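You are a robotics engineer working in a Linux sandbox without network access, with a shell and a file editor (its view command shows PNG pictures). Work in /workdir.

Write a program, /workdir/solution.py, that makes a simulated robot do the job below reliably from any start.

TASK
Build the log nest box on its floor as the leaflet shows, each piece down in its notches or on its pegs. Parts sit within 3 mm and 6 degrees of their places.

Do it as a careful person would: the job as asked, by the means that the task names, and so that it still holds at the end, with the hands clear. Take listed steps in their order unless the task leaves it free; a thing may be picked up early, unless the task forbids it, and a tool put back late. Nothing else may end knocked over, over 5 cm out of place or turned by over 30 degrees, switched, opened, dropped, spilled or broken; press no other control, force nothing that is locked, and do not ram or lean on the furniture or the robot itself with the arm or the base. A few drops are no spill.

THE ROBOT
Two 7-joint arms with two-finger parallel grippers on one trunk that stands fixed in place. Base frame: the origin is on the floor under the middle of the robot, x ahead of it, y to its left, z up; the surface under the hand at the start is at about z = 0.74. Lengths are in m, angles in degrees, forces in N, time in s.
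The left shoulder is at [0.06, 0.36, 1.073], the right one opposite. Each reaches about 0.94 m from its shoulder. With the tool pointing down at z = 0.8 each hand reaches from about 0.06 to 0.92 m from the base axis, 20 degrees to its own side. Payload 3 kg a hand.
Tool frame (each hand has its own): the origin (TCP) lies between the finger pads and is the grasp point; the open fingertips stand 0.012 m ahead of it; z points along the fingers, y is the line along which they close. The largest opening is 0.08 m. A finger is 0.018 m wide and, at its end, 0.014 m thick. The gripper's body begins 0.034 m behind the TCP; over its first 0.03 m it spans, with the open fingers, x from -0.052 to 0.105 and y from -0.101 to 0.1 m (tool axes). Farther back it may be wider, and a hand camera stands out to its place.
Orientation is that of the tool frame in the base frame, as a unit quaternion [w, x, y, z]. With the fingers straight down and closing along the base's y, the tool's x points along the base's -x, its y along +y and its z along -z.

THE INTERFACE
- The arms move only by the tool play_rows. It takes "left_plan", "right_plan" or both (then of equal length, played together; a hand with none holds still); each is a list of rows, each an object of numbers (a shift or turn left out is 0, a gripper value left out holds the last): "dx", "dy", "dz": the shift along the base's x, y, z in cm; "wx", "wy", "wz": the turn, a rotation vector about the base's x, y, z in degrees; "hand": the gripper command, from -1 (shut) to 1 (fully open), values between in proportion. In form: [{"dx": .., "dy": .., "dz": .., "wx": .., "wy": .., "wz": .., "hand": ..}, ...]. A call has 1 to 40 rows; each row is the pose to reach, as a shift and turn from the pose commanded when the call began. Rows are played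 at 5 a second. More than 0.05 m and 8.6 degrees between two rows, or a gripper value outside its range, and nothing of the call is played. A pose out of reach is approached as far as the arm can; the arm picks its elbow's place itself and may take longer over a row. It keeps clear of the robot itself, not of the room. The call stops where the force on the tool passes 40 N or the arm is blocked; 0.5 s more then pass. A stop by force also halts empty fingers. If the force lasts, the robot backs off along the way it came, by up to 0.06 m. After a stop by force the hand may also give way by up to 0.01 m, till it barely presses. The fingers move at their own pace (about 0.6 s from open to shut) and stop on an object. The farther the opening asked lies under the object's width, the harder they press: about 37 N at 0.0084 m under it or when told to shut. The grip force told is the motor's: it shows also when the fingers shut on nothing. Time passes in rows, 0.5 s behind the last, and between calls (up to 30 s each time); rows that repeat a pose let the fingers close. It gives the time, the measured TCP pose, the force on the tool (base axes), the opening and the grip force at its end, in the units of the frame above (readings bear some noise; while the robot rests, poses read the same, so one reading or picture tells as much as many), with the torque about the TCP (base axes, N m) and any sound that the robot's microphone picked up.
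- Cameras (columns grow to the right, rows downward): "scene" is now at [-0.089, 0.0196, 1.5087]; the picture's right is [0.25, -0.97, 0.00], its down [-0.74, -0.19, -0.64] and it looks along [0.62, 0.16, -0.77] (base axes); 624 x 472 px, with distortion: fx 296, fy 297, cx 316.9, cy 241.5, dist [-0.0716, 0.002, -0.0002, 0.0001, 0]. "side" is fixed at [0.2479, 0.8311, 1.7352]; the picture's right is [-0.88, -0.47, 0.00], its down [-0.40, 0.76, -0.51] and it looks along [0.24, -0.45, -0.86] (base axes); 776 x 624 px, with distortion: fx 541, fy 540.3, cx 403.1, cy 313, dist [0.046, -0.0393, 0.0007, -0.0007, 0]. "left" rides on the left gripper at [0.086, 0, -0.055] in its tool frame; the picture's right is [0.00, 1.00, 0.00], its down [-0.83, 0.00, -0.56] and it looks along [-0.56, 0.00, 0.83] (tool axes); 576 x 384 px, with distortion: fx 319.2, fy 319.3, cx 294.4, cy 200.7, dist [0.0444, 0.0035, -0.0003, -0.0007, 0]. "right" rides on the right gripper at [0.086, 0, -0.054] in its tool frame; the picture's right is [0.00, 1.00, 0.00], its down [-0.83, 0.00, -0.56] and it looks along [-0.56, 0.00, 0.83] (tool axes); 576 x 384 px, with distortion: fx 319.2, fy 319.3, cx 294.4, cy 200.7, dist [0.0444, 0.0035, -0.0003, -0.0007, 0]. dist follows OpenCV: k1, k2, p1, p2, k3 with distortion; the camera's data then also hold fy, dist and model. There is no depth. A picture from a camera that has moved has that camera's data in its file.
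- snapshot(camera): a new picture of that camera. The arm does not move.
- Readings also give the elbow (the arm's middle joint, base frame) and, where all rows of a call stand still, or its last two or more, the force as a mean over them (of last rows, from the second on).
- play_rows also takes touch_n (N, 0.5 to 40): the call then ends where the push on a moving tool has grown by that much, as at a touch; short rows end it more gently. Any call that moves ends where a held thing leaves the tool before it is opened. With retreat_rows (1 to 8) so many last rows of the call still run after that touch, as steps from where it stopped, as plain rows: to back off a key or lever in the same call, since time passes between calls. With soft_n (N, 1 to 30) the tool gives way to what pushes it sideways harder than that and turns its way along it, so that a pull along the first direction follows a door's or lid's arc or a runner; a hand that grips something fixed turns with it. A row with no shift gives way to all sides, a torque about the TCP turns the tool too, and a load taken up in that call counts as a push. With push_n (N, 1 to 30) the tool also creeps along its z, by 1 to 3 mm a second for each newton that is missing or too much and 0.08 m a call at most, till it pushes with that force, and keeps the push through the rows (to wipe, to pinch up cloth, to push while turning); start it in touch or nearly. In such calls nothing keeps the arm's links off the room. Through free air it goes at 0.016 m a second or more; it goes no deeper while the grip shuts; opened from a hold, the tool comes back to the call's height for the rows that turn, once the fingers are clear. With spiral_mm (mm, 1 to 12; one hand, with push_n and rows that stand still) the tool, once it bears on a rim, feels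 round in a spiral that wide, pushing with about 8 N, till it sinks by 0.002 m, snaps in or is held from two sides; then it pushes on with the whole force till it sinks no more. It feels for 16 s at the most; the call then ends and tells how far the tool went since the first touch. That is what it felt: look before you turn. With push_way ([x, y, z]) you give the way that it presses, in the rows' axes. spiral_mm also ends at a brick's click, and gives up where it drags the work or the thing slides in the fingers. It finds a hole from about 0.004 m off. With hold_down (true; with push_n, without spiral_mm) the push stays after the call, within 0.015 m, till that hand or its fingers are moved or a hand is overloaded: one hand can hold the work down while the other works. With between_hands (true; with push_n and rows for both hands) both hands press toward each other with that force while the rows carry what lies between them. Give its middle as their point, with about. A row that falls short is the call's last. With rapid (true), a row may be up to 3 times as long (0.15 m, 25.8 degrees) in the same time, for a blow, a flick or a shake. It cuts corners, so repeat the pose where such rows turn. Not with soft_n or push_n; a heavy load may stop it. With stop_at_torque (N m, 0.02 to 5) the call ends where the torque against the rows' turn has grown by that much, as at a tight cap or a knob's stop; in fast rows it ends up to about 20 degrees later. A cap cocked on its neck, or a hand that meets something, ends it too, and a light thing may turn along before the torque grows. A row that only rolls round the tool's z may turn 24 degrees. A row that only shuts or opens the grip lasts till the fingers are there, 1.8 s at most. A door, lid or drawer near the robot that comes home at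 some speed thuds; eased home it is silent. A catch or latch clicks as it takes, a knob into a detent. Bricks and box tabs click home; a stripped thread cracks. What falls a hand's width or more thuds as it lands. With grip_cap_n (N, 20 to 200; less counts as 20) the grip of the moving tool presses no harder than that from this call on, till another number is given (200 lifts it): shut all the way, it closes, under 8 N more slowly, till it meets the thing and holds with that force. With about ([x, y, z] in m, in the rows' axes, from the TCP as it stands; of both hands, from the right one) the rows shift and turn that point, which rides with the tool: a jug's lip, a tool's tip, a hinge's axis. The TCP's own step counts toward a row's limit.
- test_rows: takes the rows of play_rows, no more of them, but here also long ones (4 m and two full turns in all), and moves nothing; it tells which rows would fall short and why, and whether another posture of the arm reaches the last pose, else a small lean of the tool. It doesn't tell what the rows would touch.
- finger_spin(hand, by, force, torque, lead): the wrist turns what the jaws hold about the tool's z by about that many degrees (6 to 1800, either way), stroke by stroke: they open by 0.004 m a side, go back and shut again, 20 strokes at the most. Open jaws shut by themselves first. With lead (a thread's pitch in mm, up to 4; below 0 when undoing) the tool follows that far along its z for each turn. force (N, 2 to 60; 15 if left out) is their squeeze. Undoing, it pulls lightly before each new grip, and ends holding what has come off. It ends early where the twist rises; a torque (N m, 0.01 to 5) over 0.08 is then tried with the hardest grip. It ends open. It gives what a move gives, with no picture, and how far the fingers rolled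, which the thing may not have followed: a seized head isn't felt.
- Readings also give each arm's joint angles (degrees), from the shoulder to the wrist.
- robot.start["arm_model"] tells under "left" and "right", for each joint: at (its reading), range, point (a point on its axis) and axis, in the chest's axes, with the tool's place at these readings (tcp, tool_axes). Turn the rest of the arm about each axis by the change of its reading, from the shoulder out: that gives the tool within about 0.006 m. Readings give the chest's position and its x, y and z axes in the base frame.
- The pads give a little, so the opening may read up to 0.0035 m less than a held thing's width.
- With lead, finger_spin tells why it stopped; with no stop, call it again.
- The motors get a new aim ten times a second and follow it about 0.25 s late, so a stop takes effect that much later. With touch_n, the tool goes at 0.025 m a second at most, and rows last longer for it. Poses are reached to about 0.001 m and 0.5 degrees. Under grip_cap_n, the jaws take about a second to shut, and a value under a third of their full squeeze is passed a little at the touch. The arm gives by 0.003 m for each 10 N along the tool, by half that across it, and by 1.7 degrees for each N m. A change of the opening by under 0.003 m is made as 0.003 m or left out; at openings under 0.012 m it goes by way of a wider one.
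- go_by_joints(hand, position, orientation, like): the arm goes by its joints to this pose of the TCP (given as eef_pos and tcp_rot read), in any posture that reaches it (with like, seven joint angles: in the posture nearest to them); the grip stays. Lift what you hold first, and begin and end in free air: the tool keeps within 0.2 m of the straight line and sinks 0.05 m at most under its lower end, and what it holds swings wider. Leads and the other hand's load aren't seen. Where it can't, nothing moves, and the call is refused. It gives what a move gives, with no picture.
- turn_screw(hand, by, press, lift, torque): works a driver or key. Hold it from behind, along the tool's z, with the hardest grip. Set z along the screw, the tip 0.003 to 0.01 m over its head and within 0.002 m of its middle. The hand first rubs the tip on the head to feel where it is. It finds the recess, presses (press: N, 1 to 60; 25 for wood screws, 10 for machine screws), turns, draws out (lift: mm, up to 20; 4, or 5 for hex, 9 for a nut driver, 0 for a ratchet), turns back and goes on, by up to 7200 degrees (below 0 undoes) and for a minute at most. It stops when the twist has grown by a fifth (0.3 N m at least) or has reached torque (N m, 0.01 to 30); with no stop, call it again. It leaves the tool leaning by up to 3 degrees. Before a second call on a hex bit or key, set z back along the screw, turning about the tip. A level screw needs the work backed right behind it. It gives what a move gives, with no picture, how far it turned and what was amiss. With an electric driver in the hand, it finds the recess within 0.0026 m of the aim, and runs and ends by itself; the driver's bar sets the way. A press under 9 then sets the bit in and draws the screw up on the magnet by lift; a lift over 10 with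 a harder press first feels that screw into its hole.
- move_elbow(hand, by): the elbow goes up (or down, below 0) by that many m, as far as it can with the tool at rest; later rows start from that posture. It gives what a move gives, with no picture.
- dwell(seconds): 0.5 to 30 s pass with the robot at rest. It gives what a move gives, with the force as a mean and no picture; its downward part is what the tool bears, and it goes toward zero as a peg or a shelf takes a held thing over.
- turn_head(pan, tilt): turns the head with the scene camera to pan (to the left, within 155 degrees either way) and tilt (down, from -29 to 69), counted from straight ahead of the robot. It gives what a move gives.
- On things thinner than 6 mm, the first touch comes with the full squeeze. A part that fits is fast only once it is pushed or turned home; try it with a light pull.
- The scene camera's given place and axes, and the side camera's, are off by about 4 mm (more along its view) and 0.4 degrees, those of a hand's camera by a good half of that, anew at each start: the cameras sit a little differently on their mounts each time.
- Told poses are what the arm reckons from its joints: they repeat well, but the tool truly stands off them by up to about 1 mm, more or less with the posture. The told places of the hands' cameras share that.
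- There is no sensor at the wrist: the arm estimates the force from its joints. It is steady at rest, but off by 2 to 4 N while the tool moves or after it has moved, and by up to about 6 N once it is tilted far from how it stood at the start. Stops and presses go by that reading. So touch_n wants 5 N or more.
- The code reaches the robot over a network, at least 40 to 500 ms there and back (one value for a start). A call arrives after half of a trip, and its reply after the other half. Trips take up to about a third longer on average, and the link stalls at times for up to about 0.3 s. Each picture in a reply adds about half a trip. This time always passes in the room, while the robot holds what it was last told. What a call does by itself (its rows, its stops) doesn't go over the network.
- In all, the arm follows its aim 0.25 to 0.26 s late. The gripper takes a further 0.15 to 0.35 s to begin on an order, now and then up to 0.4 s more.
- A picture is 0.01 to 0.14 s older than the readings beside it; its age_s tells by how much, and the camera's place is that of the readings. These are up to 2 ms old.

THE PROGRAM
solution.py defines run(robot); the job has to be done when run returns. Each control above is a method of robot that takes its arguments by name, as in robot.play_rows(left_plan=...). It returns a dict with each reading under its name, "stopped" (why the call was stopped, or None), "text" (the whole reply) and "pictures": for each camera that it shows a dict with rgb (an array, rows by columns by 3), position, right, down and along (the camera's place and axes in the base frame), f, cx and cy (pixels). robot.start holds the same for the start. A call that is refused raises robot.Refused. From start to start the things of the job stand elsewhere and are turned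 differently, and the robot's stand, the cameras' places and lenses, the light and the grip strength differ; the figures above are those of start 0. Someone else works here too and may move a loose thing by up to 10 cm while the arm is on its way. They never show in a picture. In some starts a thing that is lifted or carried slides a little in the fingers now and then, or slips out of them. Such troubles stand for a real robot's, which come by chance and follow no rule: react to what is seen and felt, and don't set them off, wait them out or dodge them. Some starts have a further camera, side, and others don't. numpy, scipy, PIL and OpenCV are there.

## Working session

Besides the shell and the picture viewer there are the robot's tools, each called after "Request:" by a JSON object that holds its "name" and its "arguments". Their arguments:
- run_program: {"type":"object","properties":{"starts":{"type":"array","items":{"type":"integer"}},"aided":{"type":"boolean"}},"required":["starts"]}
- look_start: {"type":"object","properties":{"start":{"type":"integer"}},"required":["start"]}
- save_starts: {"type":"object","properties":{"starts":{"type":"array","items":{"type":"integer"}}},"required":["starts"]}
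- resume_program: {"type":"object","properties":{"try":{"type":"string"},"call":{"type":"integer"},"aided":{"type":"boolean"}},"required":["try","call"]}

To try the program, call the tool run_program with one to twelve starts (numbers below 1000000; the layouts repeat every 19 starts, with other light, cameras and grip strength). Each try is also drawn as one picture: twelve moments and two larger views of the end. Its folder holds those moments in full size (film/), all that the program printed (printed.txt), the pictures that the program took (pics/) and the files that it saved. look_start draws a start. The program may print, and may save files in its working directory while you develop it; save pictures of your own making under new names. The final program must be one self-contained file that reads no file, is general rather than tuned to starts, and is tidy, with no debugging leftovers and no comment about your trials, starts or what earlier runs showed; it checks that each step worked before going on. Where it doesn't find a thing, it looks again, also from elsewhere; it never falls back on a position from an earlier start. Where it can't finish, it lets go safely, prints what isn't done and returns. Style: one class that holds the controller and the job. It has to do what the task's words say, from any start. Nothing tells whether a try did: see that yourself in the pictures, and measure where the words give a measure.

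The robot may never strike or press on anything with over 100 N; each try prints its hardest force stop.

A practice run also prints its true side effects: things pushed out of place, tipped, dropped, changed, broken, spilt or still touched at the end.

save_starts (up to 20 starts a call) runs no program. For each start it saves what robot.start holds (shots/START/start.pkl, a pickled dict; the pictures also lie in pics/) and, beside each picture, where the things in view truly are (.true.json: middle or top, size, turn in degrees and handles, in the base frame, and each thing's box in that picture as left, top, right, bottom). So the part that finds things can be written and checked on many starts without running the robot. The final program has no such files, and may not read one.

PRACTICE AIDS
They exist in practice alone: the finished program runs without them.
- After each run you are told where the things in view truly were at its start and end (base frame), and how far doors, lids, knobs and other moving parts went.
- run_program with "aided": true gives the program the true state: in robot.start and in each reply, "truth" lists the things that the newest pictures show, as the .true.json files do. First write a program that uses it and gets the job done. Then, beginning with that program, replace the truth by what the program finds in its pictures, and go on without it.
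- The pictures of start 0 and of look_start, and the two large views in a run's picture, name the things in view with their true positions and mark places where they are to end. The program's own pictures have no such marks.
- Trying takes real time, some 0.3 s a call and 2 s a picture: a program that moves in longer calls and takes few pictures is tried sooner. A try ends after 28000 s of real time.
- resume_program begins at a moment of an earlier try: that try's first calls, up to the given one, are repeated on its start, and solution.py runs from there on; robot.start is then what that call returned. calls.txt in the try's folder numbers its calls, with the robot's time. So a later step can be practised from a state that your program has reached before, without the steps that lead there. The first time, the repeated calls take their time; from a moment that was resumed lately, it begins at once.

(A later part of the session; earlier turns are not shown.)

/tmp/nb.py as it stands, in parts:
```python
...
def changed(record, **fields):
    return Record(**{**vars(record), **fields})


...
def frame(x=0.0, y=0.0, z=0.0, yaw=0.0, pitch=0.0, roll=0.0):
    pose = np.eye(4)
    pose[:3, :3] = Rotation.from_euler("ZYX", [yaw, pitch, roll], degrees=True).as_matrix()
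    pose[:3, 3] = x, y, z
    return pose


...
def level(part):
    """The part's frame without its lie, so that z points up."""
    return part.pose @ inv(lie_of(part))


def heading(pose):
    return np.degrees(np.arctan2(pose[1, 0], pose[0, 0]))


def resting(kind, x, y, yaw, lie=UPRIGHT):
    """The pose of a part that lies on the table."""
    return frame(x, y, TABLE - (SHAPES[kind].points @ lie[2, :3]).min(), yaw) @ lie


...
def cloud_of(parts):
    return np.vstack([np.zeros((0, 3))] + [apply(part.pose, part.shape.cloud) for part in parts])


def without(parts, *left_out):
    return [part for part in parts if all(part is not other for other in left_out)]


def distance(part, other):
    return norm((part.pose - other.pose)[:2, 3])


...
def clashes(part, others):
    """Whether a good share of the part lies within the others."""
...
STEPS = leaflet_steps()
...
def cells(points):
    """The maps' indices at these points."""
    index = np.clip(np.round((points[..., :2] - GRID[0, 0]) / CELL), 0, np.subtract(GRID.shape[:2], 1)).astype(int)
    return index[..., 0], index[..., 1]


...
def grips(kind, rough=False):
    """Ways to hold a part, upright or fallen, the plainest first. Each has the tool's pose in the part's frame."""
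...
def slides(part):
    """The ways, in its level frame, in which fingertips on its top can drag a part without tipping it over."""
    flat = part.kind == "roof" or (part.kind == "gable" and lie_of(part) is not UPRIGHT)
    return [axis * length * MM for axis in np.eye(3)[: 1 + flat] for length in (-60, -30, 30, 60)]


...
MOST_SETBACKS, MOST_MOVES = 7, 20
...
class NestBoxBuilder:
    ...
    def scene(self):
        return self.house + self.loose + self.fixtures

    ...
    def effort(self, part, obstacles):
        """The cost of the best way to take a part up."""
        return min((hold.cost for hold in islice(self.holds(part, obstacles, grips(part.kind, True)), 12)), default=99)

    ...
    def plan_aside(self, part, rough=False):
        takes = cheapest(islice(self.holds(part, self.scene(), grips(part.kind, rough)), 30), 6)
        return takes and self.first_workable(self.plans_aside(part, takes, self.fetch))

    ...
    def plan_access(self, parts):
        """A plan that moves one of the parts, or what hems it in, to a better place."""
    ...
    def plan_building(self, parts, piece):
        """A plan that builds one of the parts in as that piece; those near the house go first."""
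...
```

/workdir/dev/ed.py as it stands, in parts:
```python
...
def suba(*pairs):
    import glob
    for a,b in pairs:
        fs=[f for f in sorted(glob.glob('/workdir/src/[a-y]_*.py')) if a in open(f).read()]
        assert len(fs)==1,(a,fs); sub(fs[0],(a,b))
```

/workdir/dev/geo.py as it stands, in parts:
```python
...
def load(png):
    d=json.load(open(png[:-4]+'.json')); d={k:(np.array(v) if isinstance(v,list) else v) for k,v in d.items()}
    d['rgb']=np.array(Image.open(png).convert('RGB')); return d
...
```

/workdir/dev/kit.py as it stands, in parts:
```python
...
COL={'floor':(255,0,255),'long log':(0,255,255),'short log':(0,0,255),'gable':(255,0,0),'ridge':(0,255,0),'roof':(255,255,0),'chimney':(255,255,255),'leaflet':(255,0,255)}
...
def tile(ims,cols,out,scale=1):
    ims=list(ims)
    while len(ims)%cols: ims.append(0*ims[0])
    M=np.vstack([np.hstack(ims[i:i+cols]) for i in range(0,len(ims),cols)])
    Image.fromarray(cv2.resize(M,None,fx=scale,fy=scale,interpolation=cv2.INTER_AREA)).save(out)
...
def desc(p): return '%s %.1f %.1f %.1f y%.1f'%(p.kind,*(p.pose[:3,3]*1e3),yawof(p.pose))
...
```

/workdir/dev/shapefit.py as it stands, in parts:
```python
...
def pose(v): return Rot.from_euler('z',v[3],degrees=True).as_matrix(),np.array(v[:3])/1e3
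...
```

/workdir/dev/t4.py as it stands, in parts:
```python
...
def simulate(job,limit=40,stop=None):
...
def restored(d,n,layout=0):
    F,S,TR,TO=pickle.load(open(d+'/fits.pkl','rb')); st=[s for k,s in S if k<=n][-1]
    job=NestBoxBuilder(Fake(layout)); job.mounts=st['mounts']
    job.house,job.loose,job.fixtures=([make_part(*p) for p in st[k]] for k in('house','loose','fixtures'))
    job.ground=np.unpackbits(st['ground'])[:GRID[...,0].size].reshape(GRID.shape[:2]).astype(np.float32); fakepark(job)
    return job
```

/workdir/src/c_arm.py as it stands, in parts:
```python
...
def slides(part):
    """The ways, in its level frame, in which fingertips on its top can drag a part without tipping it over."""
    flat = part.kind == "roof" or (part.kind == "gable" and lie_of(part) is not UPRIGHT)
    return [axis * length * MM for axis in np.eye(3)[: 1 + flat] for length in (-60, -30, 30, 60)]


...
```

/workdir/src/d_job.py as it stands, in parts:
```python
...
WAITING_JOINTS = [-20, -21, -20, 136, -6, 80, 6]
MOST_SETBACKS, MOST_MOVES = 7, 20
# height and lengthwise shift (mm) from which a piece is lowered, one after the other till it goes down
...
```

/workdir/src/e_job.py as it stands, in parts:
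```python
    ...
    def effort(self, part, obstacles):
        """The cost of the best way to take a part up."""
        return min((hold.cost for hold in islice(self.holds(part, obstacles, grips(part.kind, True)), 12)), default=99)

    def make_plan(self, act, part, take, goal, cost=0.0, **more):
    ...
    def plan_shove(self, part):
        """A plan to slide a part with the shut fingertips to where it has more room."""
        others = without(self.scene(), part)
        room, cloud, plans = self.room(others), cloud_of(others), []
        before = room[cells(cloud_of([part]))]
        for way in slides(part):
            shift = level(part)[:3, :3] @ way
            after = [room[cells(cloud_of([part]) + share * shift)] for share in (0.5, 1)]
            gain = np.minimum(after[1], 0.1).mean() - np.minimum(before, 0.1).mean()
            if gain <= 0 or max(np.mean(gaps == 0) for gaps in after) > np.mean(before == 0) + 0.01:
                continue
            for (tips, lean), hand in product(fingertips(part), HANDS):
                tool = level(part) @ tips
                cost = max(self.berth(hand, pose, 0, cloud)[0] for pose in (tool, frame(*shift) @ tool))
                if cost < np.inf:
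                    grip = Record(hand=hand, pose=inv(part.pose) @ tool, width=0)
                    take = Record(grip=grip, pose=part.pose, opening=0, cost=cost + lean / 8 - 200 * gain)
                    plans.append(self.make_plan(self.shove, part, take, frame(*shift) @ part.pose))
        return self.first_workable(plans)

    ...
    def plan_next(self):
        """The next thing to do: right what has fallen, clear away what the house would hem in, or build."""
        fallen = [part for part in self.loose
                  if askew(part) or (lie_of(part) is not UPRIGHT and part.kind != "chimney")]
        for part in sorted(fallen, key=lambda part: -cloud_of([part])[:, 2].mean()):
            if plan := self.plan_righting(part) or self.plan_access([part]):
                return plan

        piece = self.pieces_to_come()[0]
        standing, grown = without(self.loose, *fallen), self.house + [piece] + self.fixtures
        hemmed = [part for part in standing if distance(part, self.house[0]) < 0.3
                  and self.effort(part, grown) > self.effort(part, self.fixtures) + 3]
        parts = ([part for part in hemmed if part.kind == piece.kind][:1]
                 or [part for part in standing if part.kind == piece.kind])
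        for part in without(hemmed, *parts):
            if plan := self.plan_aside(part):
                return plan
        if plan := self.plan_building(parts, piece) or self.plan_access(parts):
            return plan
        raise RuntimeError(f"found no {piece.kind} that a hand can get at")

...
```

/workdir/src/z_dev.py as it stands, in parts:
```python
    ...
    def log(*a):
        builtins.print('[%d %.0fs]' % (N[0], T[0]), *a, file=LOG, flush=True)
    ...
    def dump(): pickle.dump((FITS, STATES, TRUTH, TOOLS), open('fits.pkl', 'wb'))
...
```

```bash
cd /workdir && cat src/z_dev.py dev/t4.py dev/t35.py dev/ed.py dev/t18.py dev/kit.py
```

```text
# ======== development hook (not part of the final program)
def run(robot):
    import pickle, time, traceback, os, builtins
    LOG = open('log.txt', 'w'); FITS = []; N = [0]; T = [0.0]; STATES = []; TRUTH = {}; TOOLS = {}
    def log(*a):
        builtins.print('[%d %.0fs]' % (N[0], T[0]), *a, file=LOG, flush=True)
    class Proxy:
        start = robot.start if 'arm_model' in robot.start else {**pickle.load(open('/workdir/shots/0/start.pkl', 'rb')), **robot.start}
        Refused = robot.Refused
        def __getattr__(s, name):
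            def call(**k):
                N[0] += 1
                o = getattr(robot, name)(**k)
                T[0] = o.get('time', T[0])
                if name == 'test_rows':
                    if any('fall short' in q for q in o): log('TEST', o['text'][:300])
                elif name != 'snapshot':
                    h = 'left' if 'left_plan' in k or k.get('hand') == 'left' else 'right'
                    TOOLS[N[0]] = (h, o[h + '_eef_pos'], o[h + '_tcp_rot'], o[h + '_width'], o[h + '_force'], o[h + '_joint angles'])
                    if name == 'go_by_joints': log('UNWIND', h, o[h + '_joint angles'])
                    if o['stopped'] or 'sound' in o['text'].lower() or 'heard' in o['text'].lower(): log('STOP', h, o['stopped'], o[h + '_eef_pos'], o[h + '_force'], o[h + '_width'], {q: v for q, v in o.items() if 'sound' in q or 'hear' in q})
                    if o[h + '_elbow'][2] < 1.05: log('low elbow', h, o[h + '_elbow'], o[h + '_joint angles'])
                elif 'truth' in o: TRUTH[N[0]] = o['truth']
                return o
            return call
    g = globals()
    def tw(T): return np.array2string(untwist(T) * [1e3, 1e3, 1e3, 57.3, 57.3, 57.3], precision=1, suppress_small=True, max_line_width=200)
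    def state(s): return {k: ([(p.kind, p.pose.copy()) for p in v] if k in ('house', 'loose', 'fixtures') else np.packbits(v > 0) if k == 'ground' else dict(v)) for k, v in vars(s).items() if k in ('house', 'loose', 'fixtures', 'ground', 'mounts') and v is not None}
    def dump(): pickle.dump((FITS, STATES, TRUTH, TOOLS), open('fits.pkl', 'wb'))
    real_fit = fit; QUIET = [0]
    def my_fit(views, bodies, scene, radii, mounts=None):
        before = [b[0][0].pose.copy() for b in bodies]
        real_fit(views, bodies, scene, radii, mounts)
        if mounts: log('mounts', *(tw(m) for m in mounts.values()))
        if len(views) == 1 and views[0].light.shape[0] > 300 and not QUIET[0]:
            FITS.append((views[0].n, views[0].hand, views[0].pose, views[0].width, [(p.kind, p.pose.copy()) for p in (scene + [q for b in bodies for q in b[0] if all(q is not r for r in scene)])], before))
            for (parts, sp), b in zip(bodies, before):
                sa = np.array([agreement(views, p, scene) for p in parts]); p = parts[0]
                log('   fit', p.kind, tw(inv(b) @ p.pose), 'like %.2f' % likeness(views, p, scene), 'agr %.2f amt %d' % (sa[:, 0] @ sa[:, 1] / (sa[:, 1].sum() + 1e-6), sa[:, 1].sum()),
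                    'rolled %.2f' % likeness(views, changed(p, pose=p.pose @ frame(roll=90)), without(scene, p)) if p.kind in LOGS else '')
    g['fit'] = my_fit
    real_search = fit_held
    def my_search(view, part, *a):
        views = [view]; b = part.pose.copy(); real_search(view, part, *a); log('   search', part.kind, tw(inv(b) @ part.pose), 'agr %.2f' % agreement(views, part, [])[0])
        FITS.append((views[0].n, views[0].hand, views[0].pose, views[0].width, [(part.kind, part.pose.copy())], [b]))
    g['fit_held'] = my_search
    rng = np.random.default_rng(int(abs(robot.start['left_eef_pos'][0]) * 1e4) + DEV_SEED)
    DEV_TOPPLE = list(TOPPLE)
    DROPS = {int(rng.choice(steps)): rng.uniform(*share) for steps, share in DEV_DROPS}
    class Dev(NestBoxBuilder):
        drop = None
        def look(s, hand):
            v = super().look(hand); v.n = N[0]; v.width = s.width(hand); return v
        def survey(s):
            n = N[0]; t = time.process_time()
            try: super().survey()
            finally:
                log('survey from', n, 'house', len(s.house) - 1, dict(Counter(p.kind for p in s.loose)), np.sort([getattr(p, 'likeness', 1) for p in s.loose])[:4].round(2), '%.0fs' % (time.process_time() - t))
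                for p in s.loose:
                    if askew(p) or lie_of(p) is not UPRIGHT: log('   fallen', p.kind, tw(p.pose), 'askew' if askew(p) else 'lying', '%.2f' % p.likeness)
        def plan_next(s):
            STATES.append((N[0], state(s))); dump()
            if len(s.house) > DEV_STOP: raise KeyError('stop')
            if DEV_TOPPLE:
                while DEV_TOPPLE:
                    kind = DEV_TOPPLE.pop()
                    plan = next(filter(None, (s.plan_aside(p) for p in s.loose if p.kind == kind and lie_of(p) is UPRIGHT)))
                    s.pick(plan); h = plan.hand; s.travel(h, raised(plan.goal, 90) @ plan.grip); a = rng.choice([-1, 1])
                    s.play(h, [raised(plan.goal, 90 - 3 * k) @ frame(roll=a * 7 * k) @ plan.grip for k in range(9)])
                    s.held = None; s.set_fingers(h, 50); s.play(h, [raised(plan.goal, 66 + 8 * k) @ frame(roll=a * 7 * (8 - k)) @ plan.grip for k in range(9)])
                    plan.part.pose = plan.goal @ frame(roll=90); s.loose.append(plan.part); log('DROP', kind, plan.goal[:2, 3].round(3))
                DEV_TOPPLE.clear(); raise RuntimeError('toppled')
            t = time.process_time(); plan = super().plan_next()
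            log('== step', len(s.house), plan.act.__name__, plan.hand, plan.part.kind, plan.part.pose[:2, 3].round(3), '->', plan.goal[:2, 3].round(3), 'cost %.1f open %d' % (plan.cost, plan.opening), 'grip', tw(plan.grip @ DOWN), '%.0fs' % (time.process_time() - t))
            s.drop = DROPS.pop(len(s.house), None) if plan.act.__name__ == 'build_in' else None
            return plan
        def travel(s, hand, goal, *a, **k):
            if s.drop is not None and s.held:
                poses = s.route(hand, s.tool(hand), goal, s.held); share, s.drop = s.drop, None
                s.play(hand, [s.tool(hand)] + poses[:int(len(poses) * share)]); log('DROP', s.held.part.kind, s.tool(hand)[:3, 3].round(3))
                a = rng.uniform(3, 7) * rng.choice([-1, 1]); s.play(hand, [s.tool(hand) @ frame(roll=k * a) for k in (1, 2, 3, 4)])
                s.set_fingers(hand, s.held.width + 10)
                s.set_fingers(hand, 0)
            super().travel(hand, goal, *a, **k)
        def around(s):
            f = s.house[0].pose; h = s.nearer_hand(f[:3, 3]); b = s.polar(h, f)[0]; cloud = cloud_of(s.scene())
            poses = [frame(*f[:2, 3], cloud_of(s.house)[:, 2].max() + 0.2, b + yaw) @ frame(-0.08, pitch=8) @ DOWN for yaw in (125, 40, 0, -40, -125)]
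            return s.look_from(h, [p for p in poses if s.berth(h, p, 80, cloud)[0] < 3])
        def look_from(s, hand, poses):
            V = super().look_from(hand, poses)
            for v in V: FITS.append((v.n, v.hand, v.pose, v.width, [(p.kind, p.pose.copy()) for p in s.scene()], 'view')) if QUIET[0] else 0
            return V
        def plumb(s):
            QUIET[0] = 1
            try:
                super().plumb(); R = s.house[0].pose[:2, :2]
                log('PLUMB', len(s.house) - 1, 'aim base', (R @ s.aim[:2, 3] * 1e3).round(2), 'yaw %.2f' % heading(s.aim), 'stray', (R @ s.strays[-1][:2] * 1e3).round(2) if s.strays else None)
                if len(s.house) - 1 in DEV_AROUND: s.around()
            finally: QUIET[0] = 0
        def finish(s):
            QUIET[0] = 1
            if len(s.house) > 20 and DEV_AROUND: s.around()
            super().finish()
        def lower(s, goal, *a):
            h = s.held.hand; f0 = np.array(s.readings[h + '_force']); r = super().lower(goal, *a)
            log('   lower short %.2f' % r, 'dF', (s.readings[h + '_force'] - f0).round(1), 'w', s.readings[h + '_width'], 'err', tw(inv(goal) @ s.tool(h) @ inv(s.held.seat))); return r
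    job = Dev(Proxy()); t0 = time.time()
    g['print'] = lambda *a: (log('PRINT', *a), builtins.print('[%d]' % N[0], *a))
    if DEV_RESUME:
        st = [q for k, q in pickle.load(open('/workdir/runs/%s/fits.pkl' % DEV_RESUME[0], 'rb'))[1] if k <= DEV_RESUME[1]][-1]
        job.calibrated = True; job.mounts = st['mounts']; job.house, job.loose, job.fixtures = ([make_part(*p) for p in st[k]] for k in ('house', 'loose', 'fixtures'))
        job.ground = np.unpackbits(st['ground'])[:GRID[..., 0].size].reshape(GRID.shape[:2]).astype(np.float32)
    try:
        if DEV_RESUME: job.survey()
        job.build(); job.finish()
    except Exception: log(traceback.format_exc()); builtins.print(traceback.format_exc()[-300:])
    STATES.append((N[0], state(job))); dump()
    builtins.print('built', len(job.house) - 1, 'real %.0f' % (time.time() - t0))


DEV_SEED = 0
DEV_AROUND = (99,)
DEV_RESUME = None
DEV_STOP = 99
TOPPLE = []
DEV_DROPS = []
# offline: identification on saved overviews, then the planner with a fake robot
from kit import *
class Fake:
    Refused=KeyError
    def __init__(s,st): s.start=pickle.load(open(f'shots/{st}/start.pkl','rb'))
    def test_rows(s,**k): return {}
def fakepark(job):
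    def park(h):
        T=job.lookout(h,*LOOKOUTS[0]); job.readings[h+'_eef_pos']=T[:3,3]; job.readings[h+'_tcp_rot']=np.roll(Rotation.from_matrix(T[:3,:3]).as_quat(),1)
    job.park=park; park('left'); park('right')
def surveyed(s):
    f=f'/tmp/sw{s}.pkl'; job=NestBoxBuilder(Fake(s))
    if not os.path.exists(f):
        d=[d for d in (f'runs/{r}_start{s}' for r in('007','010','011','009','014','015')) if len(glob.glob(d+'/pics/*.png'))>16][0]
        views=[loadview(f) for f in sorted(glob.glob(d+'/pics/*.png')) if '000_' not in f][:14]
        for v in views: v.colours=colours(v)
        job.overview=lambda:views; job.close_views=lambda *a:[]; t=time.time()
        job.survey()
        pickle.dump(([(p.kind,p.pose) for p in job.scene()],job.ground),open(f,'wb'))
        print('likeness',np.sort([p.likeness for p in job.loose])[:4].round(2),'%.0fs'%(time.time()-t))
    P,job.ground=pickle.load(open(f,'rb')); P=[make_part(*p) for p in P]; job.house,job.loose,job.fixtures=P[:1],P[1:-1],P[-1:]
    fakepark(job)
    return job
def simulate(job,limit=40,stop=None):
    out=[]
    while len(job.house)<=len(STEPS) and len(out)<limit:
        try: plan=job.plan_next()
        except RuntimeError as e: out.append('FAIL %s'%e); break
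        p=plan.part; e=Rotation.from_matrix((plan.grip@DOWN)[:3,:3]).as_euler('XYZ',degrees=True); a=plan.act.__name__
        out.append('%s%s %s c%.1f o%d%s'%('' if a=='build_in' else a.upper()+'(%.2f,%.2f) '%tuple(plan.goal[:2,3]),plan.hand[0],p.kind[:5],plan.cost,plan.opening,' r%dp%d'%(round(e[0]),round(e[1])) if abs(e).max()>1 else ''))
        if a=='build_in':
            job.loose=without(job.loose,p); job.house=job.house_at(job.house[0].pose,len(job.house))
            if stop and stop(job): break
        elif a=='shove': p.pose=plan.goal
        elif a=='hand_over':
            o=other_than(plan.hand); SECOND_GRIP=second_grip(p); out[-1]+=' x%d'%(plan.grip[0,3]*1e3); T=plan.goal@SECOND_GRIP; job.readings[o+'_eef_pos']=T[:3,3]; job.readings[o+'_tcp_rot']=np.roll(Rotation.from_matrix(T[:3,:3]).as_quat(),1)
            job.loose=without(job.loose,p); job.held=changed(plan,hand=o,grip=SECOND_GRIP,seat=SECOND_GRIP,width=22)
            def set_down(q): p.pose=q.goal; job.loose.append(p); job.held=None; out.append('put %.2f %.2f c%.1f'%(*q.goal[:2,3],q.cost)); job.park(o)
            job.set_down=set_down
            try: job.put_away()
            except RuntimeError as e: out.append('FAIL %s'%e); break
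            del job.set_down
        else: p.pose=plan.goal
    return out
if __name__=='__main__':
  for s in map(int,sys.argv[1:]):
    job=surveyed(s); print('==',s,dict(Counter(p.kind for p in job.loose))); t0=time.time()
    print('; '.join(simulate(job)),'| t %.0f'%(time.time()-t0),flush=True)
def restored(d,n,layout=0):
    F,S,TR,TO=pickle.load(open(d+'/fits.pkl','rb')); st=[s for k,s in S if k<=n][-1]
    job=NestBoxBuilder(Fake(layout)); job.mounts=st['mounts']
    job.house,job.loose,job.fixtures=([make_part(*p) for p in st[k]] for k in('house','loose','fixtures'))
    job.ground=np.unpackbits(st['ground'])[:GRID[...,0].size].reshape(GRID.shape[:2]).astype(np.float32); fakepark(job)
    return job
from t4 import *
d='runs/030_start56'; F,S,TR,TO=pickle.load(open(d+'/fits.pkl','rb'))
for n in [k for k,s in S][:21]:
    job=restored(d,n,18)
    roof=min((p for p in job.loose if p.kind=='roof'),key=lambda p:distance(p,job.house[0]))
    piece=job.pieces_to_come()[0]; grown=job.house+[piece]+job.fixtures
    print(n,len(job.house),desc(roof),'d %.3f'%distance(roof,job.house[0]),'effort grown %.1f fix %.1f scene %.1f'%(job.effort(roof,grown),job.effort(roof,job.fixtures),job.effort(roof,job.scene())),'aside',bool(job.plan_aside(roof)),'rough',bool(job.plan_aside(roof,True)),'shove',bool(job.plan_shove(roof)))
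print(desc(job.house[0]),desc(job.fixtures[0]))
def sub(p,*pairs):
    s=open(p).read()
    for a,b in pairs:
        assert s.count(a)==1,(p,a,s.count(a)); s=s.replace(a,b)
    open(p,'w').write(s)
def between(p,a,b):
    s=open(p).read(); i=s.index(a); return s[i:s.index(b,i+1)]
def suba(*pairs):
    import glob
    for a,b in pairs:
        fs=[f for f in sorted(glob.glob('/workdir/src/[a-y]_*.py')) if a in open(f).read()]
        assert len(fs)==1,(a,fs); sub(fs[0],(a,b))
from t4 import *
job=restored('runs/016_start28',345,9)
p=make_part('long log',frame(.516,.147,.822,39,-34,-16)); job.loose.append(p)
print(len(job.house),Counter(q.kind for q in job.loose))
plan=job.plan_next(); T=plan.start@plan.grip; print(plan.act.__name__,T.round(2),plan.cost)
print(simulate(job,4))
import sys,glob,json,pickle,time,os
import numpy as np, cv2
from PIL import Image
sys.path.insert(0,'/workdir/dev')
from geo import load
G={'__name__':'nb'}
open('/tmp/nb.py','w').write(''.join(open(f).read() for f in sorted(glob.glob('/workdir/src/[a-y]_*.py')))); exec(compile(open('/tmp/nb.py').read(),'/tmp/nb.py','exec'),G)
globals().update({k:v for k,v in G.items() if not k.startswith('__')})
CAMT=np.eye(4); CAMT[:3,:3]=np.array([[0,1,0],[-.829,0,-.559],[-.559,0,.829]]).T; CAMT[:3,3]=[.086,0,-.055]
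def loadview(png,width=0.08):
    d=load(png); T=np.eye(4); T[:3]=np.transpose([d[k] for k in('right','down','along','position')])
    return make_view(d,'left' if 'left' in png else 'right',T@inv(CAMT),width)
COL={'floor':(255,0,255),'long log':(0,255,255),'short log':(0,0,255),'gable':(255,0,0),'ridge':(0,255,0),'roof':(255,255,0),'chimney':(255,255,255),'leaflet':(255,0,255)}
def overlay(view,parts,k=2,scene=None):
    im=cv2.resize(view.rgb,None,fx=k,fy=k,interpolation=cv2.INTER_CUBIC)
    for p in parts:
        i=outline(view,p,scene or parts)
        for u in project(view,apply(p.pose,p.shape.points[i])): cv2.circle(im,tuple(np.round(((u+.5)*k-.5)*8).astype(int)),6,COL[p.kind],-1,cv2.LINE_AA,3)
    return im
def tile(ims,cols,out,scale=1):
    ims=list(ims)
    while len(ims)%cols: ims.append(0*ims[0])
    M=np.vstack([np.hstack(ims[i:i+cols]) for i in range(0,len(ims),cols)])
    Image.fromarray(cv2.resize(M,None,fx=scale,fy=scale,interpolation=cv2.INTER_AREA)).save(out)
def yawof(T): return np.degrees(np.arctan2(T[1,0],T[0,0]))
def desc(p): return '%s %.1f %.1f %.1f y%.1f'%(p.kind,*(p.pose[:3,3]*1e3),yawof(p.pose))
def picmap(d):
    calls=[int(l.split()[0]) for l in open(d+'/calls.txt') if 'snapshot' in l]
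    fs=sorted([f for f in glob.glob(d+'/pics/*.png') if '/000_' not in f],key=lambda f:int(os.path.basename(f).split('_')[0]))
    return dict(zip(calls[::-1],fs[::-1]))
```

```bash
cd /workdir && cp -r src src_old5 && time python3 dev/t35.py; cat dev/t37.py; cat dev/ov.py; ls runs | tail -60 | tr '\n' ' '
```

```text
39 1 roof 764.3 216.4 740.7 y91.3 d 0.197 effort grown 99.0 fix 99.0 scene 99.0 aside False rough False shove True
53 2 roof 764.3 216.4 740.7 y91.3 d 0.197 effort grown 99.0 fix 99.0 scene 99.0 aside False rough False shove True
67 3 roof 764.3 216.4 740.7 y91.3 d 0.196 effort grown 99.0 fix 99.0 scene 99.0 aside False rough False shove True
81 4 roof 764.3 216.4 740.7 y91.3 d 0.197 effort grown 99.0 fix 99.0 scene 99.0 aside False rough False shove True
96 5 roof 764.3 216.4 740.7 y91.3 d 0.196 effort grown 99.0 fix 99.0 scene 99.0 aside False rough False shove True
111 6 roof 764.3 216.4 740.7 y91.3 d 0.196 effort grown 99.0 fix 99.0 scene 99.0 aside False rough False shove True
129 7 roof 764.3 216.4 740.7 y91.3 d 0.196 effort grown 99.0 fix 99.0 scene 99.0 aside False rough False shove True
143 8 roof 764.3 216.4 740.7 y91.3 d 0.196 effort grown 99.0 fix 99.0 scene 99.0 aside False rough False shove True
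164 9 roof 764.3 216.4 740.7 y91.3 d 0.196 effort grown 99.0 fix 99.0 scene 99.0 aside False rough False shove True
178 10 roof 764.3 216.4 740.7 y91.3 d 0.196 effort grown 99.0 fix 99.0 scene 99.0 aside False rough False shove True
196 11 roof 764.3 216.4 740.7 y91.3 d 0.196 effort grown 99.0 fix 99.0 scene 99.0 aside False rough False shove True
210 12 roof 764.3 216.4 740.7 y91.3 d 0.196 effort grown 99.0 fix 99.0 scene 99.0 aside False rough False shove True
219 12 roof 764.3 216.4 740.7 y91.3 d 0.196 effort grown 99.0 fix 99.0 scene 99.0 aside False rough False shove True
232 12 roof 764.3 216.4 740.7 y91.3 d 0.196 effort grown 99.0 fix 99.0 scene 99.0 aside False rough False shove True
245 12 roof 764.3 216.4 740.7 y91.3 d 0.196 effort grown 99.0 fix 99.0 scene 99.0 aside False rough False shove True
264 13 roof 764.3 216.4 740.7 y91.3 d 0.196 effort grown 99.0 fix 99.0 scene 99.0 aside False rough False shove True
278 14 roof 764.3 216.4 740.7 y91.3 d 0.196 effort grown 99.0 fix 99.0 scene 99.0 aside False rough False shove True
291 14 roof 764.3 216.4 740.7 y91.3 d 0.196 effort grown 99.0 fix 99.0 scene 99.0 aside False rough False shove False
309 15 roof 764.3 216.4 740.7 y91.3 d 0.196 effort grown 99.0 fix 99.0 scene 99.0 aside False rough False shove True
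323 16 roof 764.3 216.4 740.7 y91.3 d 0.195 effort grown 99.0 fix 99.0 scene 99.0 aside False rough False shove True
343 17 roof 764.3 216.4 740.7 y91.3 d 0.196 effort grown 99.0 fix 99.0 scene 99.0 aside False rough False shove True
floor 569.9 190.9 740.0 y168.2 leaflet 842.0 98.0 740.0 y0.0
from kit import *
import re
R={'long log':[],'ridge':[]}
for d in sorted(glob.glob('runs/030_start*')):
    F,S,TR,TO=pickle.load(open(d+"/fits.pkl","rb")); PM=picmap(d); L=open(d+'/log.txt').read()
    for m in re.finditer(r'== step \d+ (\w+) \w+ (long log|ridge).*\n\[(\d+) \d+s\]\s+fit (long log|ridge)',L):
        n=int(m[3]); f=[f for f in F if f[0]==n][0]; _,h,pose,w,scene,before=f
        v=loadview(PM[n],w*1e-3); v.pose=pose; P=[make_part(*p) for p in scene]
        p=min((p for p in P if p.kind==m[2]),key=lambda p:norm((p.pose-before[0])[:3,3]))
        r=make_part('ridge',p.pose); a=agreement([v],r,without(P,p),r.shape.points[:,2]>12.5*MM)
        R[m[2]].append((round(a[0],2),round(a[1],1),d[-2:],n))
for k in R: print(k,len(R[k]),sorted(R[k])[:8],sorted(R[k])[-8:],min(r[1] for r in R[k]))
# overlays of logged fits: ov.py rundir n n n ...
from kit import *
d=sys.argv[1]; F,S,*_=pickle.load(open(d+"/fits.pkl","rb")); ims=[]; PM=picmap(d); ns=[int(a) for a in sys.argv[2:]]
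for n in ns:
    f=[f for f in F if f[0]==n]
    if not f: ims.append(cv2.resize(load(PM[n])['rgb'],(1152,768))); continue
    n,h,pose,w,scene,before=f[-1]; v=loadview(PM[n],w*1e-3); v.pose=pose
    im=overlay(v,[make_part(*p) for p in scene],2); cv2.putText(im,str(n),(10,30),0,1,(255,255,255),2); ims.append(im)
tile(ims,min(len(ns),2 if len(ns)<5 else 3),'v/a.png',0.75 if len(ns)<5 else .55)
010_start8 011_start11 011_start13 011_start14 011_start7 012_start0 012_start3 013_start0 014_start26 014_start30 014_start32 014_start33 015_start28 015_start29 015_start37 015_start51 016_start28 016_start31 016_start34 016_start35 017_start34 017_start35 018_start34 019_start28 020_start38 020_start39 020_start40 020_start41 020_start42 020_start43 020_start44 020_start46 021_start30 021_start37 021_start38 021_start44 022_start44 023_start44 024_start44 025_start37 026_start44 027_start45 027_start47 027_start48 027_start50 027_start52 027_start53 027_start54 027_start55 027_start70 028_start47 029_start48 030_start49 030_start56 030_start57 030_start58 030_start59 030_start60 030_start61 030_start62 
real	0m7.109s
user	0m7.269s
sys	0m0.124s
```

```bash
cd /workdir && cat > dev/t38.py <<'EOF'
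from t4 import *
from scipy.spatial import cKDTree
def firsts():
    out={}
    for d in sorted(glob.glob('runs/0[23][07]_start*')):
        s=int(d.split('start')[1])
        try: F,S,TR,TO=pickle.load(open(d+'/fits.pkl','rb'))
        except Exception: continue
        k,st=S[0]
        if len(st['loose'])==20 and len(st['house'])==1: out[s%19]=(d,k)
    return out
if __name__=='__main__':
    ims=[]
    for l,(d,k) in sorted(firsts().items()):
        job=restored(d,k,l); P=job.house+job.loose
        C=[cloud_of([p])[:,:2] for p in P]; T=[cKDTree(c) for c in C]
        gaps=[min(T[j].query(C[i])[0].min() for j in range(len(P)) if j!=i) for i in range(len(P))]
        lf=cKDTree(cloud_of(job.fixtures)[:,:2]); al=np.vstack(C)
        print(l,d,'floor',job.house[0].pose[:2,3].round(2),'leaf',job.fixtures[0].pose[:2,3].round(2),'%.0f'%heading(job.fixtures[0].pose),'gap floor %.0f min %.0f med %.0f leaf %.0f'%(gaps[0]*1e3,min(gaps)*1e3,np.median(gaps)*1e3,lf.query(al)[0].min()*1e3),'x',al[:,0].min().round(2),al[:,0].max().round(2),'y',al[:,1].min().round(2),al[:,1].max().round(2), 'sh',job.shoulders['left'].round(2))
        im=np.dstack([job.ground*60]*3).astype(np.uint8)
        for p in job.scene(): im[cells(cloud_of([p]))]=COL[p.kind]
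        im=np.ascontiguousarray(cv2.dilate(im,np.ones((2,2)))[::-1,::-1][40:,100:]); cv2.putText(im,str(l),(10,30),0,1,(255,255,255),2); ims.append(im)
    tile(ims,4,'v/a.png',0.55)
EOF
python3 dev/t38.py
```

```text
0 runs/030_start57 floor [0.54 0.22] leaf [0.84 0.2 ] 0 gap floor 30 min 16 med 21 leaf 19 x 0.35 0.82 y -0.28 0.8 sh [0.06 0.36 1.07]
1 runs/030_start58 floor [0.53 0.25] leaf [0.87 0.3 ] -2 gap floor 37 min 17 med 26 leaf 44 x 0.42 0.92 y -0.3 0.8 sh [0.06 0.36 1.07]
2 runs/030_start59 floor [0.57 0.09] leaf [0.85 0.12] 1 gap floor 27 min 20 med 27 leaf 28 x 0.39 0.89 y -0.42 0.66 sh [0.06 0.36 1.07]
3 runs/030_start60 floor [0.59 0.26] leaf [0.87 0.14] 4 gap floor 21 min 19 med 25 leaf 40 x 0.39 0.84 y -0.33 0.87 sh [0.06 0.36 1.07]
4 runs/030_start61 floor [0.43 0.18] leaf [0.74 0.17] -1 gap floor 24 min 19 med 26 leaf 33 x 0.31 0.85 y -0.31 0.78 sh [0.06 0.36 1.07]
5 runs/030_start62 floor [0.54 0.12] leaf [0.87 0.01] 0 gap floor 23 min 18 med 26 leaf 38 x 0.38 0.92 y -0.41 0.64 sh [0.06 0.36 1.07]
6 runs/020_start44 floor [0.53 0.18] leaf [0.88 0.16] -2 gap floor 22 min 20 med 21 leaf 57 x 0.4 0.86 y -0.36 0.79 sh [0.06 0.36 1.07]
7 runs/027_start45 floor [0.4  0.24] leaf [0.73 0.26] -1 gap floor 21 min 17 med 21 leaf 21 x 0.24 0.73 y -0.28 0.77 sh [0.06 0.36 1.07]
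8 runs/020_start46 floor [0.6  0.28] leaf [0.88 0.31] 0 gap floor 31 min 15 med 36 leaf 18 x 0.4 0.9 y -0.3 0.91 sh [0.06 0.36 1.07]
9 runs/027_start47 floor [0.5  0.13] leaf [0.84 0.16] 1 gap floor 21 min 16 med 24 leaf 29 x 0.33 0.81 y -0.42 0.72 sh [0.06 0.36 1.07]
10 runs/027_start48 floor [0.58 0.11] leaf [0.88 0.19] 0 gap floor 20 min 19 med 26 leaf 28 x 0.4 0.87 y -0.44 0.74 sh [0.06 0.36 1.07]
11 runs/030_start49 floor [0.42 0.15] leaf [0.79 0.22] 0 gap floor 23 min 18 med 24 leaf 23 x 0.28 0.81 y -0.44 0.71 sh [0.06 0.36 1.07]
12 runs/027_start50 floor [0.48 0.17] leaf [0.77 0.22] 6 gap floor 16 min 16 med 24 leaf 40 x 0.31 0.73 y -0.35 0.81 sh [0.06 0.36 1.07]
13 runs/027_start70 floor [0.62 0.19] leaf [0.89 0.2 ] 0 gap floor 17 min 15 med 23 leaf 40 x 0.41 0.86 y -0.28 0.8 sh [0.06 0.36 1.07]
14 runs/027_start52 floor [0.35 0.16] leaf [0.7  0.14] -0 gap floor 24 min 16 med 20 leaf 25 x 0.24 0.84 y -0.33 0.72 sh [0.06 0.36 1.07]
15 runs/027_start53 floor [0.51 0.14] leaf [0.81 0.07] -5 gap floor 30 min 18 med 30 leaf 45 x 0.36 0.94 y -0.39 0.72 sh [0.06 0.36 1.07]
16 runs/027_start54 floor [0.52 0.17] leaf [0.84 0.17] -1 gap floor 28 min 16 med 26 leaf 27 x 0.35 0.81 y -0.44 0.73 sh [0.06 0.36 1.07]
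17 runs/027_start55 floor [0.57 0.12] leaf [0.89 0.08] -2 gap floor 19 min 19 med 24 leaf 28 x 0.39 0.86 y -0.39 0.64 sh [0.06 0.36 1.07]
18 runs/030_start56 floor [0.57 0.19] leaf [0.84 0.1 ] 0 gap floor 24 min 17 med 24 leaf 18 x 0.42 0.89 y -0.34 0.8 sh [0.06 0.36 1.07]
```

View /workdir/v/a.png

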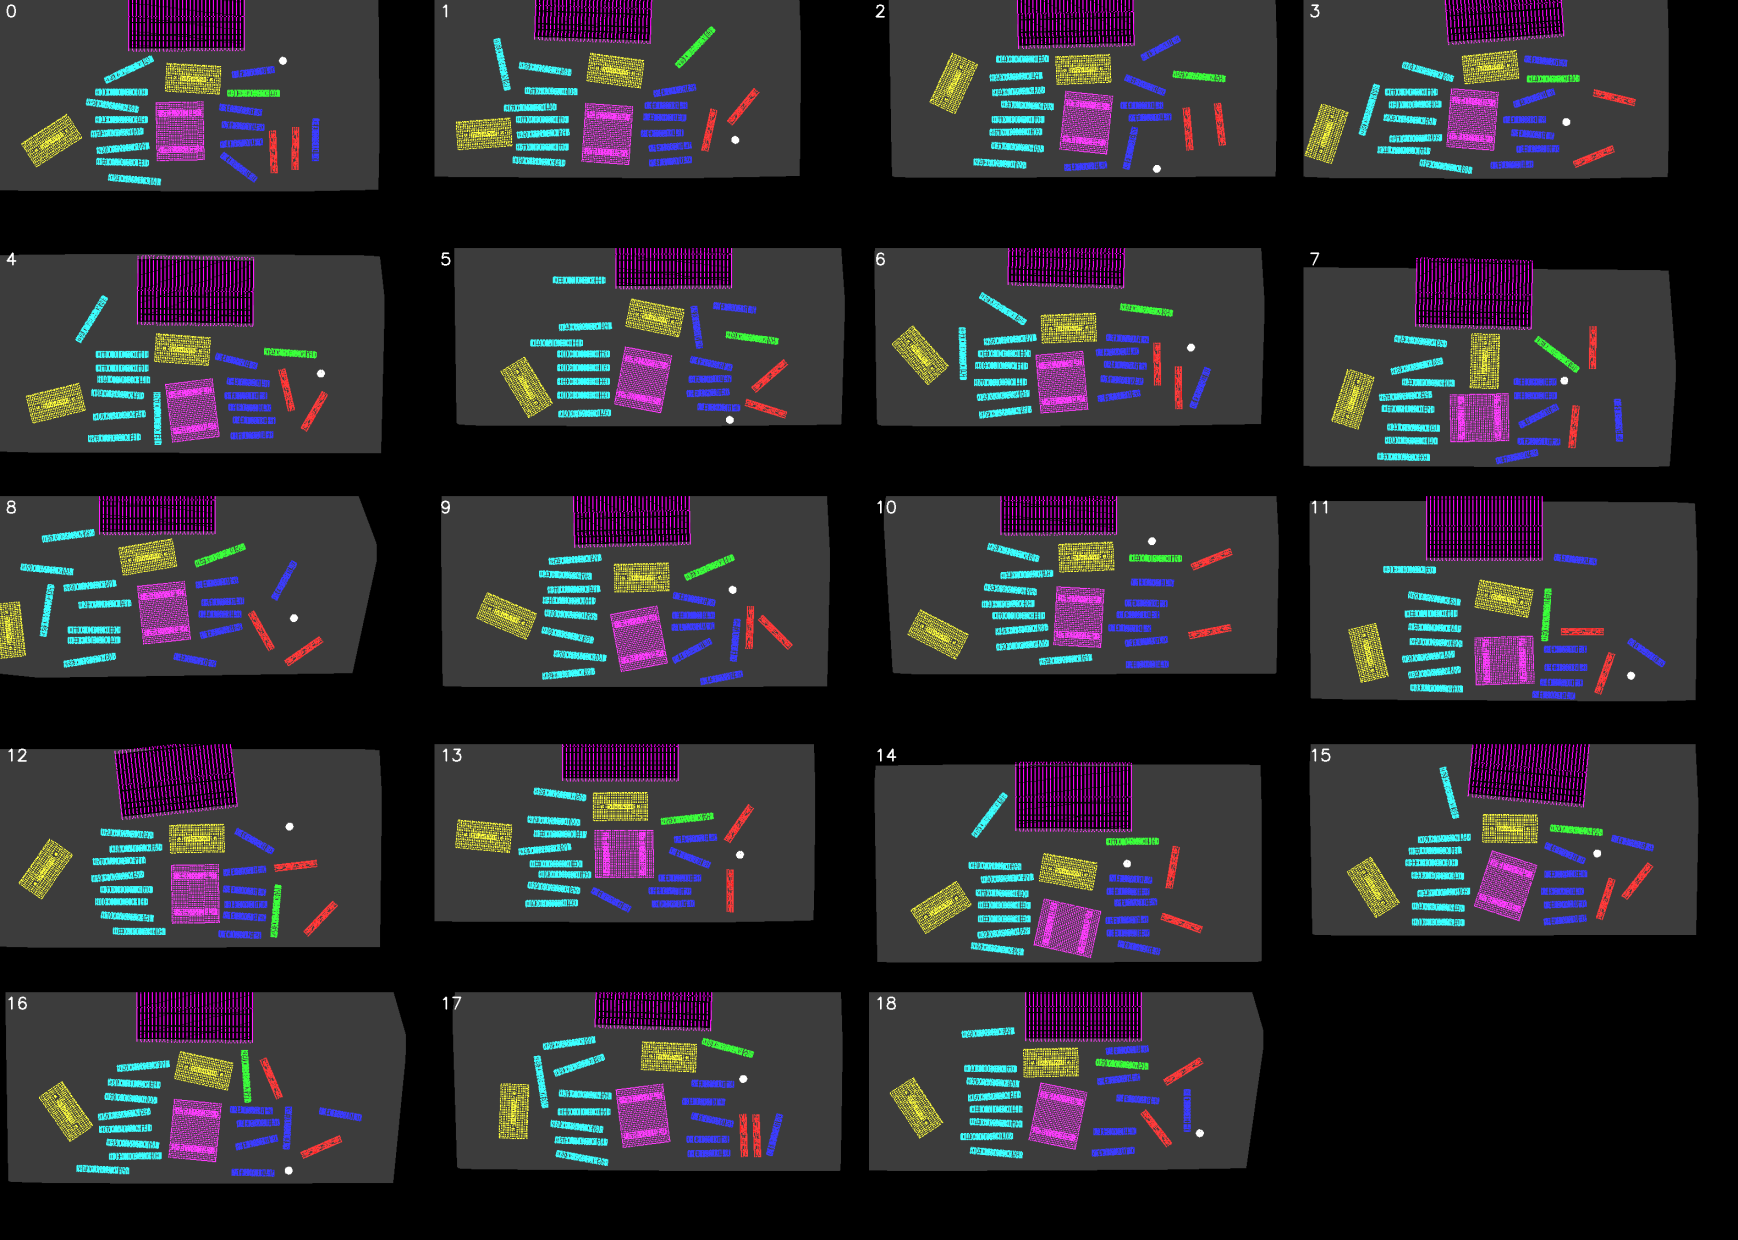

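```bash
cd /workdir && cat > /tmp/e1.py <<'EOF'
import sys; sys.path.insert(0,'/workdir/dev')
from ed import *
suba(
('''        """A plan to slide a part with the shut fingertips to where it has more room."""
        others = without(self.scene(), part)
        room, cloud, plans = self.room(others), cloud_of(others), []
        before = room[cells(cloud_of([part]))]
        for way in slides(part):
            shift = level(part)[:3, :3] @ way
            after = [room[cells(cloud_of([part]) + share * shift)] for share in (0.5, 1)]
            gain = np.minimum(after[1], 0.1).mean() - np.minimum(before, 0.1).mean()
            if gain <= 0 or max(np.mean(gaps == 0) for gaps in after) > np.mean(before == 0) + 0.01:
                continue
''','''        """A plan to slide a part with the shut fingertips to where it is easier to take, or has more room."""
        others = without(self.scene(), part)
        room, cloud, plans = self.room(others), cloud_of(others), []

        def merit(shift):
            there = changed(part, pose=frame(*shift) @ part.pose)
            return 200 * np.minimum(room[cells(cloud_of([there]))], 0.1).mean() - self.effort(there, others)

        for way in slides(part):
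            shift = level(part)[:3, :3] @ way
            overlaps = [np.mean(room[cells(cloud_of([part]) + share * shift)] == 0) for share in (0, 0.5, 1)]
            if max(overlaps) > overlaps[0] + 0.01 or (gain := merit(shift) - merit(0 * shift)) <= 0:
                continue
'''),
('cost=cost + lean / 8 - 200 * gain)','cost=cost + lean / 8 - gain)'),
('''        """The cost of the best way to take a part up."""
        return min((hold.cost for hold in islice(self.holds(part, obstacles, grips(part.kind, True)), 12)), default=99)
''','''        """The cost of the best way to take a part up; HOPELESS at most."""
        holds = islice(self.holds(part, obstacles, grips(part.kind, True)), 12)
        return min([HOPELESS, *(hold.cost for hold in holds)])
'''),
('MOST_SETBACKS, MOST_MOVES = 7, 20','MOST_SETBACKS, MOST_MOVES, HOPELESS = 7, 20, 40'),
('''                  and self.effort(part, grown) > self.effort(part, self.fixtures) + 3]
''','''                  and self.effort(part, grown) > min(self.effort(part, self.fixtures) + 3, HOPELESS / 2)]
'''),
('''            if plan := self.plan_aside(part):
                return plan
        if plan := self.plan_building''','''            if plan := self.plan_aside(part) or self.plan_access([part]):
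                return plan
        if plan := self.plan_building'''),
('for length in (-60, -30, 30, 60)]','for length in (-60, -30, -12, 12, 30, 60)]'),
)
EOF
python3 /tmp/e1.py && cat > /tmp/a.py <<'EOF'
import sys; sys.path.insert(0,'/workdir/dev')
from t4 import *
job=restored('runs/030_start56',39,18); t=time.time()
print('; '.join(simulate(job)),time.time()-t)
EOF
python3 /tmp/a.py
```

```text
SHOVE(0.75,0.22) l roof c-37.3 o0 r0p0; l long  c7.4 o38; l long  c8.2 o32; FETCH(0.77,0.64) l roof c3.7 o30; l short c6.6 o38; r short c6.6 o38; l long  c7.7 o32; l long  c8.1 o32; l short c8.3 o38; r short c7.5 o38; l long  c7.4 o38; l long  c8.1 o32; l short c8.5 o38; SHOVE(0.81,-0.09) r short c-18.6 o0 r-28p0; FETCH(0.58,-0.03) r short c17.8 o38 r-7p0; r short c7.3 o38; l long  c7.0 o38; FETCH(0.77,0.40) l long  c19.2 o32 r12p0; l long  c7.1 o38; l gable c6.9 o38; r gable c6.6 o38; r ridge c9.9 o38 r0p-12; l roof c6.0 o30; l roof c6.8 o30; r chimn c7.2 o36 33.49912691116333
```

```bash
cd /workdir && cat > /tmp/e1.py <<'EOF'
import sys; sys.path.insert(0,'/workdir/dev')
from ed import *
suba(
('''        parts = ([part for part in hemmed if part.kind == piece.kind][:1]
                 or [part for part in standing if part.kind == piece.kind])
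        for part in without(hemmed, *parts):
            if plan := self.plan_aside(part) or self.plan_access([part]):
                return plan
        if plan := self.plan_building(parts, piece) or self.plan_access(parts):
            return plan
''','''        urgent = [part for part in hemmed if part.kind == piece.kind][:1]
        for part in without(hemmed, *urgent):
            if plan := self.plan_aside(part) or self.plan_access([part]):
                return plan
        for parts in (urgent, [part for part in standing if part.kind == piece.kind]):
            if plan := self.plan_building(parts, piece) or self.plan_access(parts):
                return plan
'''))
EOF
python3 /tmp/e1.py && cat > dev/mc.py <<'EOF'
# planner Monte Carlo on jiggled layouts: mc.py seed0 seed1
from t38 import *
FI=firsts()
def gap(p,others):
    c=cloud_of([p])[:,:2]; near=[o for o in others if distance(o,p)<0.5]
    return cKDTree(cloud_of(near)[:,:2]).query(c)[0].min() if near else 1
def on_table(job,p,m=6): return cv2.erode(job.ground,np.ones((m,m)))[cells(cloud_of([p]))].min()>0
def jiggled(seed):
    rng=np.random.default_rng(seed); l=seed%19; job=restored(*FI[l],l)
    amp=[0.1,0.5,1,1][seed//19%4]
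    for rep in range(3):
        for p in job.scene():
            for _ in range(6):
                old=p.pose; big=p.kind in('floor','leaflet')
                p.pose=resting(p.kind,*(old[:2,3]+rng.normal(size=2)*amp*(0.008 if big else 0.015)),heading(old)+rng.normal()*amp*(1.5 if p.kind=='leaflet' else 5 if big else 12))
                if gap(p,without(job.scene(),p))>0.015 and (p.kind=='leaflet' or on_table(job,p)) and (p.kind=='leaflet' or min(norm(p.pose[:2,3]-s[:2]) for s in job.shoulders.values())<0.8) and not clashes(p,without(job.scene(),p)): break
                p.pose=old
    return job,rng
def nudge(job,rng):
    for _ in range(60):
        p=job.loose[rng.integers(len(job.loose))]; old=p.pose; a=rng.uniform(0,6.3); r=rng.uniform(.04,.1)
        p.pose=resting(p.kind,*(old[:2,3]+r*np.r_[np.cos(a),np.sin(a)]),heading(old)+rng.normal()*10)
        if gap(p,without(job.scene(),p))>0.006 and on_table(job,p) and not clashes(p,without(job.scene(),p)): return desc(p)
        p.pose=old
def one(seed):
    job,rng=jiggled(seed); when=set(rng.integers(1,19,size=2)); log=[]
    def stop(job):
        if len(job.house) in when and job.loose: log.append((len(job.house),nudge(job,rng)))
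    return job,simulate(job,limit=60,stop=stop),log
if __name__=='__main__':
    for seed in (range(*map(int,sys.argv[1:])) if len(sys.argv)==3 and int(sys.argv[2])>int(sys.argv[1]) else map(int,sys.argv[1:])):
        t=time.time(); job,out,log=one(seed); ok=len(job.house)>len(STEPS)
        print(seed,'OK' if ok else 'FAILED at %d'%len(job.house),len(out),'t%.0f'%(time.time()-t),'; '.join(o for o in out if o[0].isupper()),'' if ok else log,flush=True)
        if not ok: pickle.dump(([(p.kind,p.pose) for p in job.house],[(p.kind,p.pose) for p in job.loose],[(p.kind,p.pose) for p in job.fixtures]),open('/tmp/mc%d.pkl'%seed,'wb'))
EOF
(OMP_NUM_THREADS=1 python3 dev/mc.py 0 38 > /tmp/mcA.txt 2>&1 &) ; sleep 2; (OMP_NUM_THREADS=1 python3 dev/mc.py 38 76 > /tmp/mcB.txt 2>&1 &); sleep 420; cut -c1-260 /tmp/mcA.txt /tmp/mcB.txt
```

```text
0 OK 21 t31 FETCH(0.79,0.60) l roof c3.9 o30 
1 OK 21 t31 FETCH(0.79,-0.03) l ridge c15.3 o38 r0p-22 
2 OK 22 t27 FETCH(0.67,-0.12) r short c16.3 o38 r7p0; FETCH(0.65,0.33) l roof c5.6 o30 
3 OK 21 t28 FETCH(0.82,0.55) l roof c5.1 o30 
4 OK 20 t28  
5 OK 21 t29 FETCH(0.82,0.33) l long  c24.5 o29 r20p0 
6 OK 23 t31 FETCH(0.77,0.19) l roof c3.3 o30; FETCH(0.74,0.21) l roof c8.6 o30 r0p-22; FETCH(0.58,-0.03) r gable c1.8 o38 
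7 OK 21 t31 FETCH(0.58,0.43) l long  c13.6 o38 
8 FAILED at 14 15 t23 FETCH(0.50,0.04) r short c21.6 o29 r-16p0; FAIL found no long log that a hand can get at [(3, 'long log 936.3 630.0 751.0 y90.4'), (4, 'short log 683.5 23.6 751.0 y96.9')]
9 OK 20 t27  
10 OK 23 t30 SHOVE(0.77,0.09) l roof c-35.1 o0 r0p0; FETCH(0.74,0.57) l roof c3.6 o30; FETCH(0.72,0.28) l long  c15.9 o38 
11 OK 20 t25  
12 OK 22 t31 FETCH(0.79,0.64) l roof c4.3 o30; FETCH(0.58,0.36) l long  c13.9 o38 
13 OK 21 t33 FETCH(0.60,0.43) l roof c4.3 o30 
38 OK 21 t30 FETCH(0.77,0.67) l roof c4.1 o30 
39 OK 21 t30 FETCH(0.79,-0.00) l ridge c15.2 o38 r0p-22 
40 OK 21 t27 FETCH(0.62,0.31) l roof c5.0 o30 
41 OK 20 t26  
42 OK 22 t30 SHOVE(0.62,0.21) l roof c-42.3 o0 r0p0; FETCH(0.79,0.52) l roof c3.0 o30 
43 OK 21 t25 FETCH(0.77,0.28) l long  c24.2 o29 r20p0 
44 OK 21 t30 FETCH(0.74,0.62) l roof c4.2 o30 
45 OK 20 t27  
46 FAILED at 14 17 t29 SHOVE(0.87,0.69) l long  c3.1 o0 r-28p0; SHOVE(0.86,0.72) l long  c7.2 o0 r-28p0; SHOVE(0.86,0.73) l long  c10.1 o0 r-28p0; FAIL found no long log that a hand can get at [(13, 'chimney 562.0 -271.5 740.0 y-37.3')]
47 OK 20 t25  
48 OK 22 t29 FETCH(0.70,0.31) l long  c21.4 o38 r7p-22; FETCH(0.65,0.33) l roof c5.2 o30 
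49 OK 20 t24  
50 OK 21 t33 FETCH(0.58,0.40) l long  c13.1 o38 
51 OK 22 t27 FETCH(0.50,0.52) l roof c9.0 o30 r0p-12; FETCH(0.72,0.38) l long  c22.8 o29 r-16p0 
```

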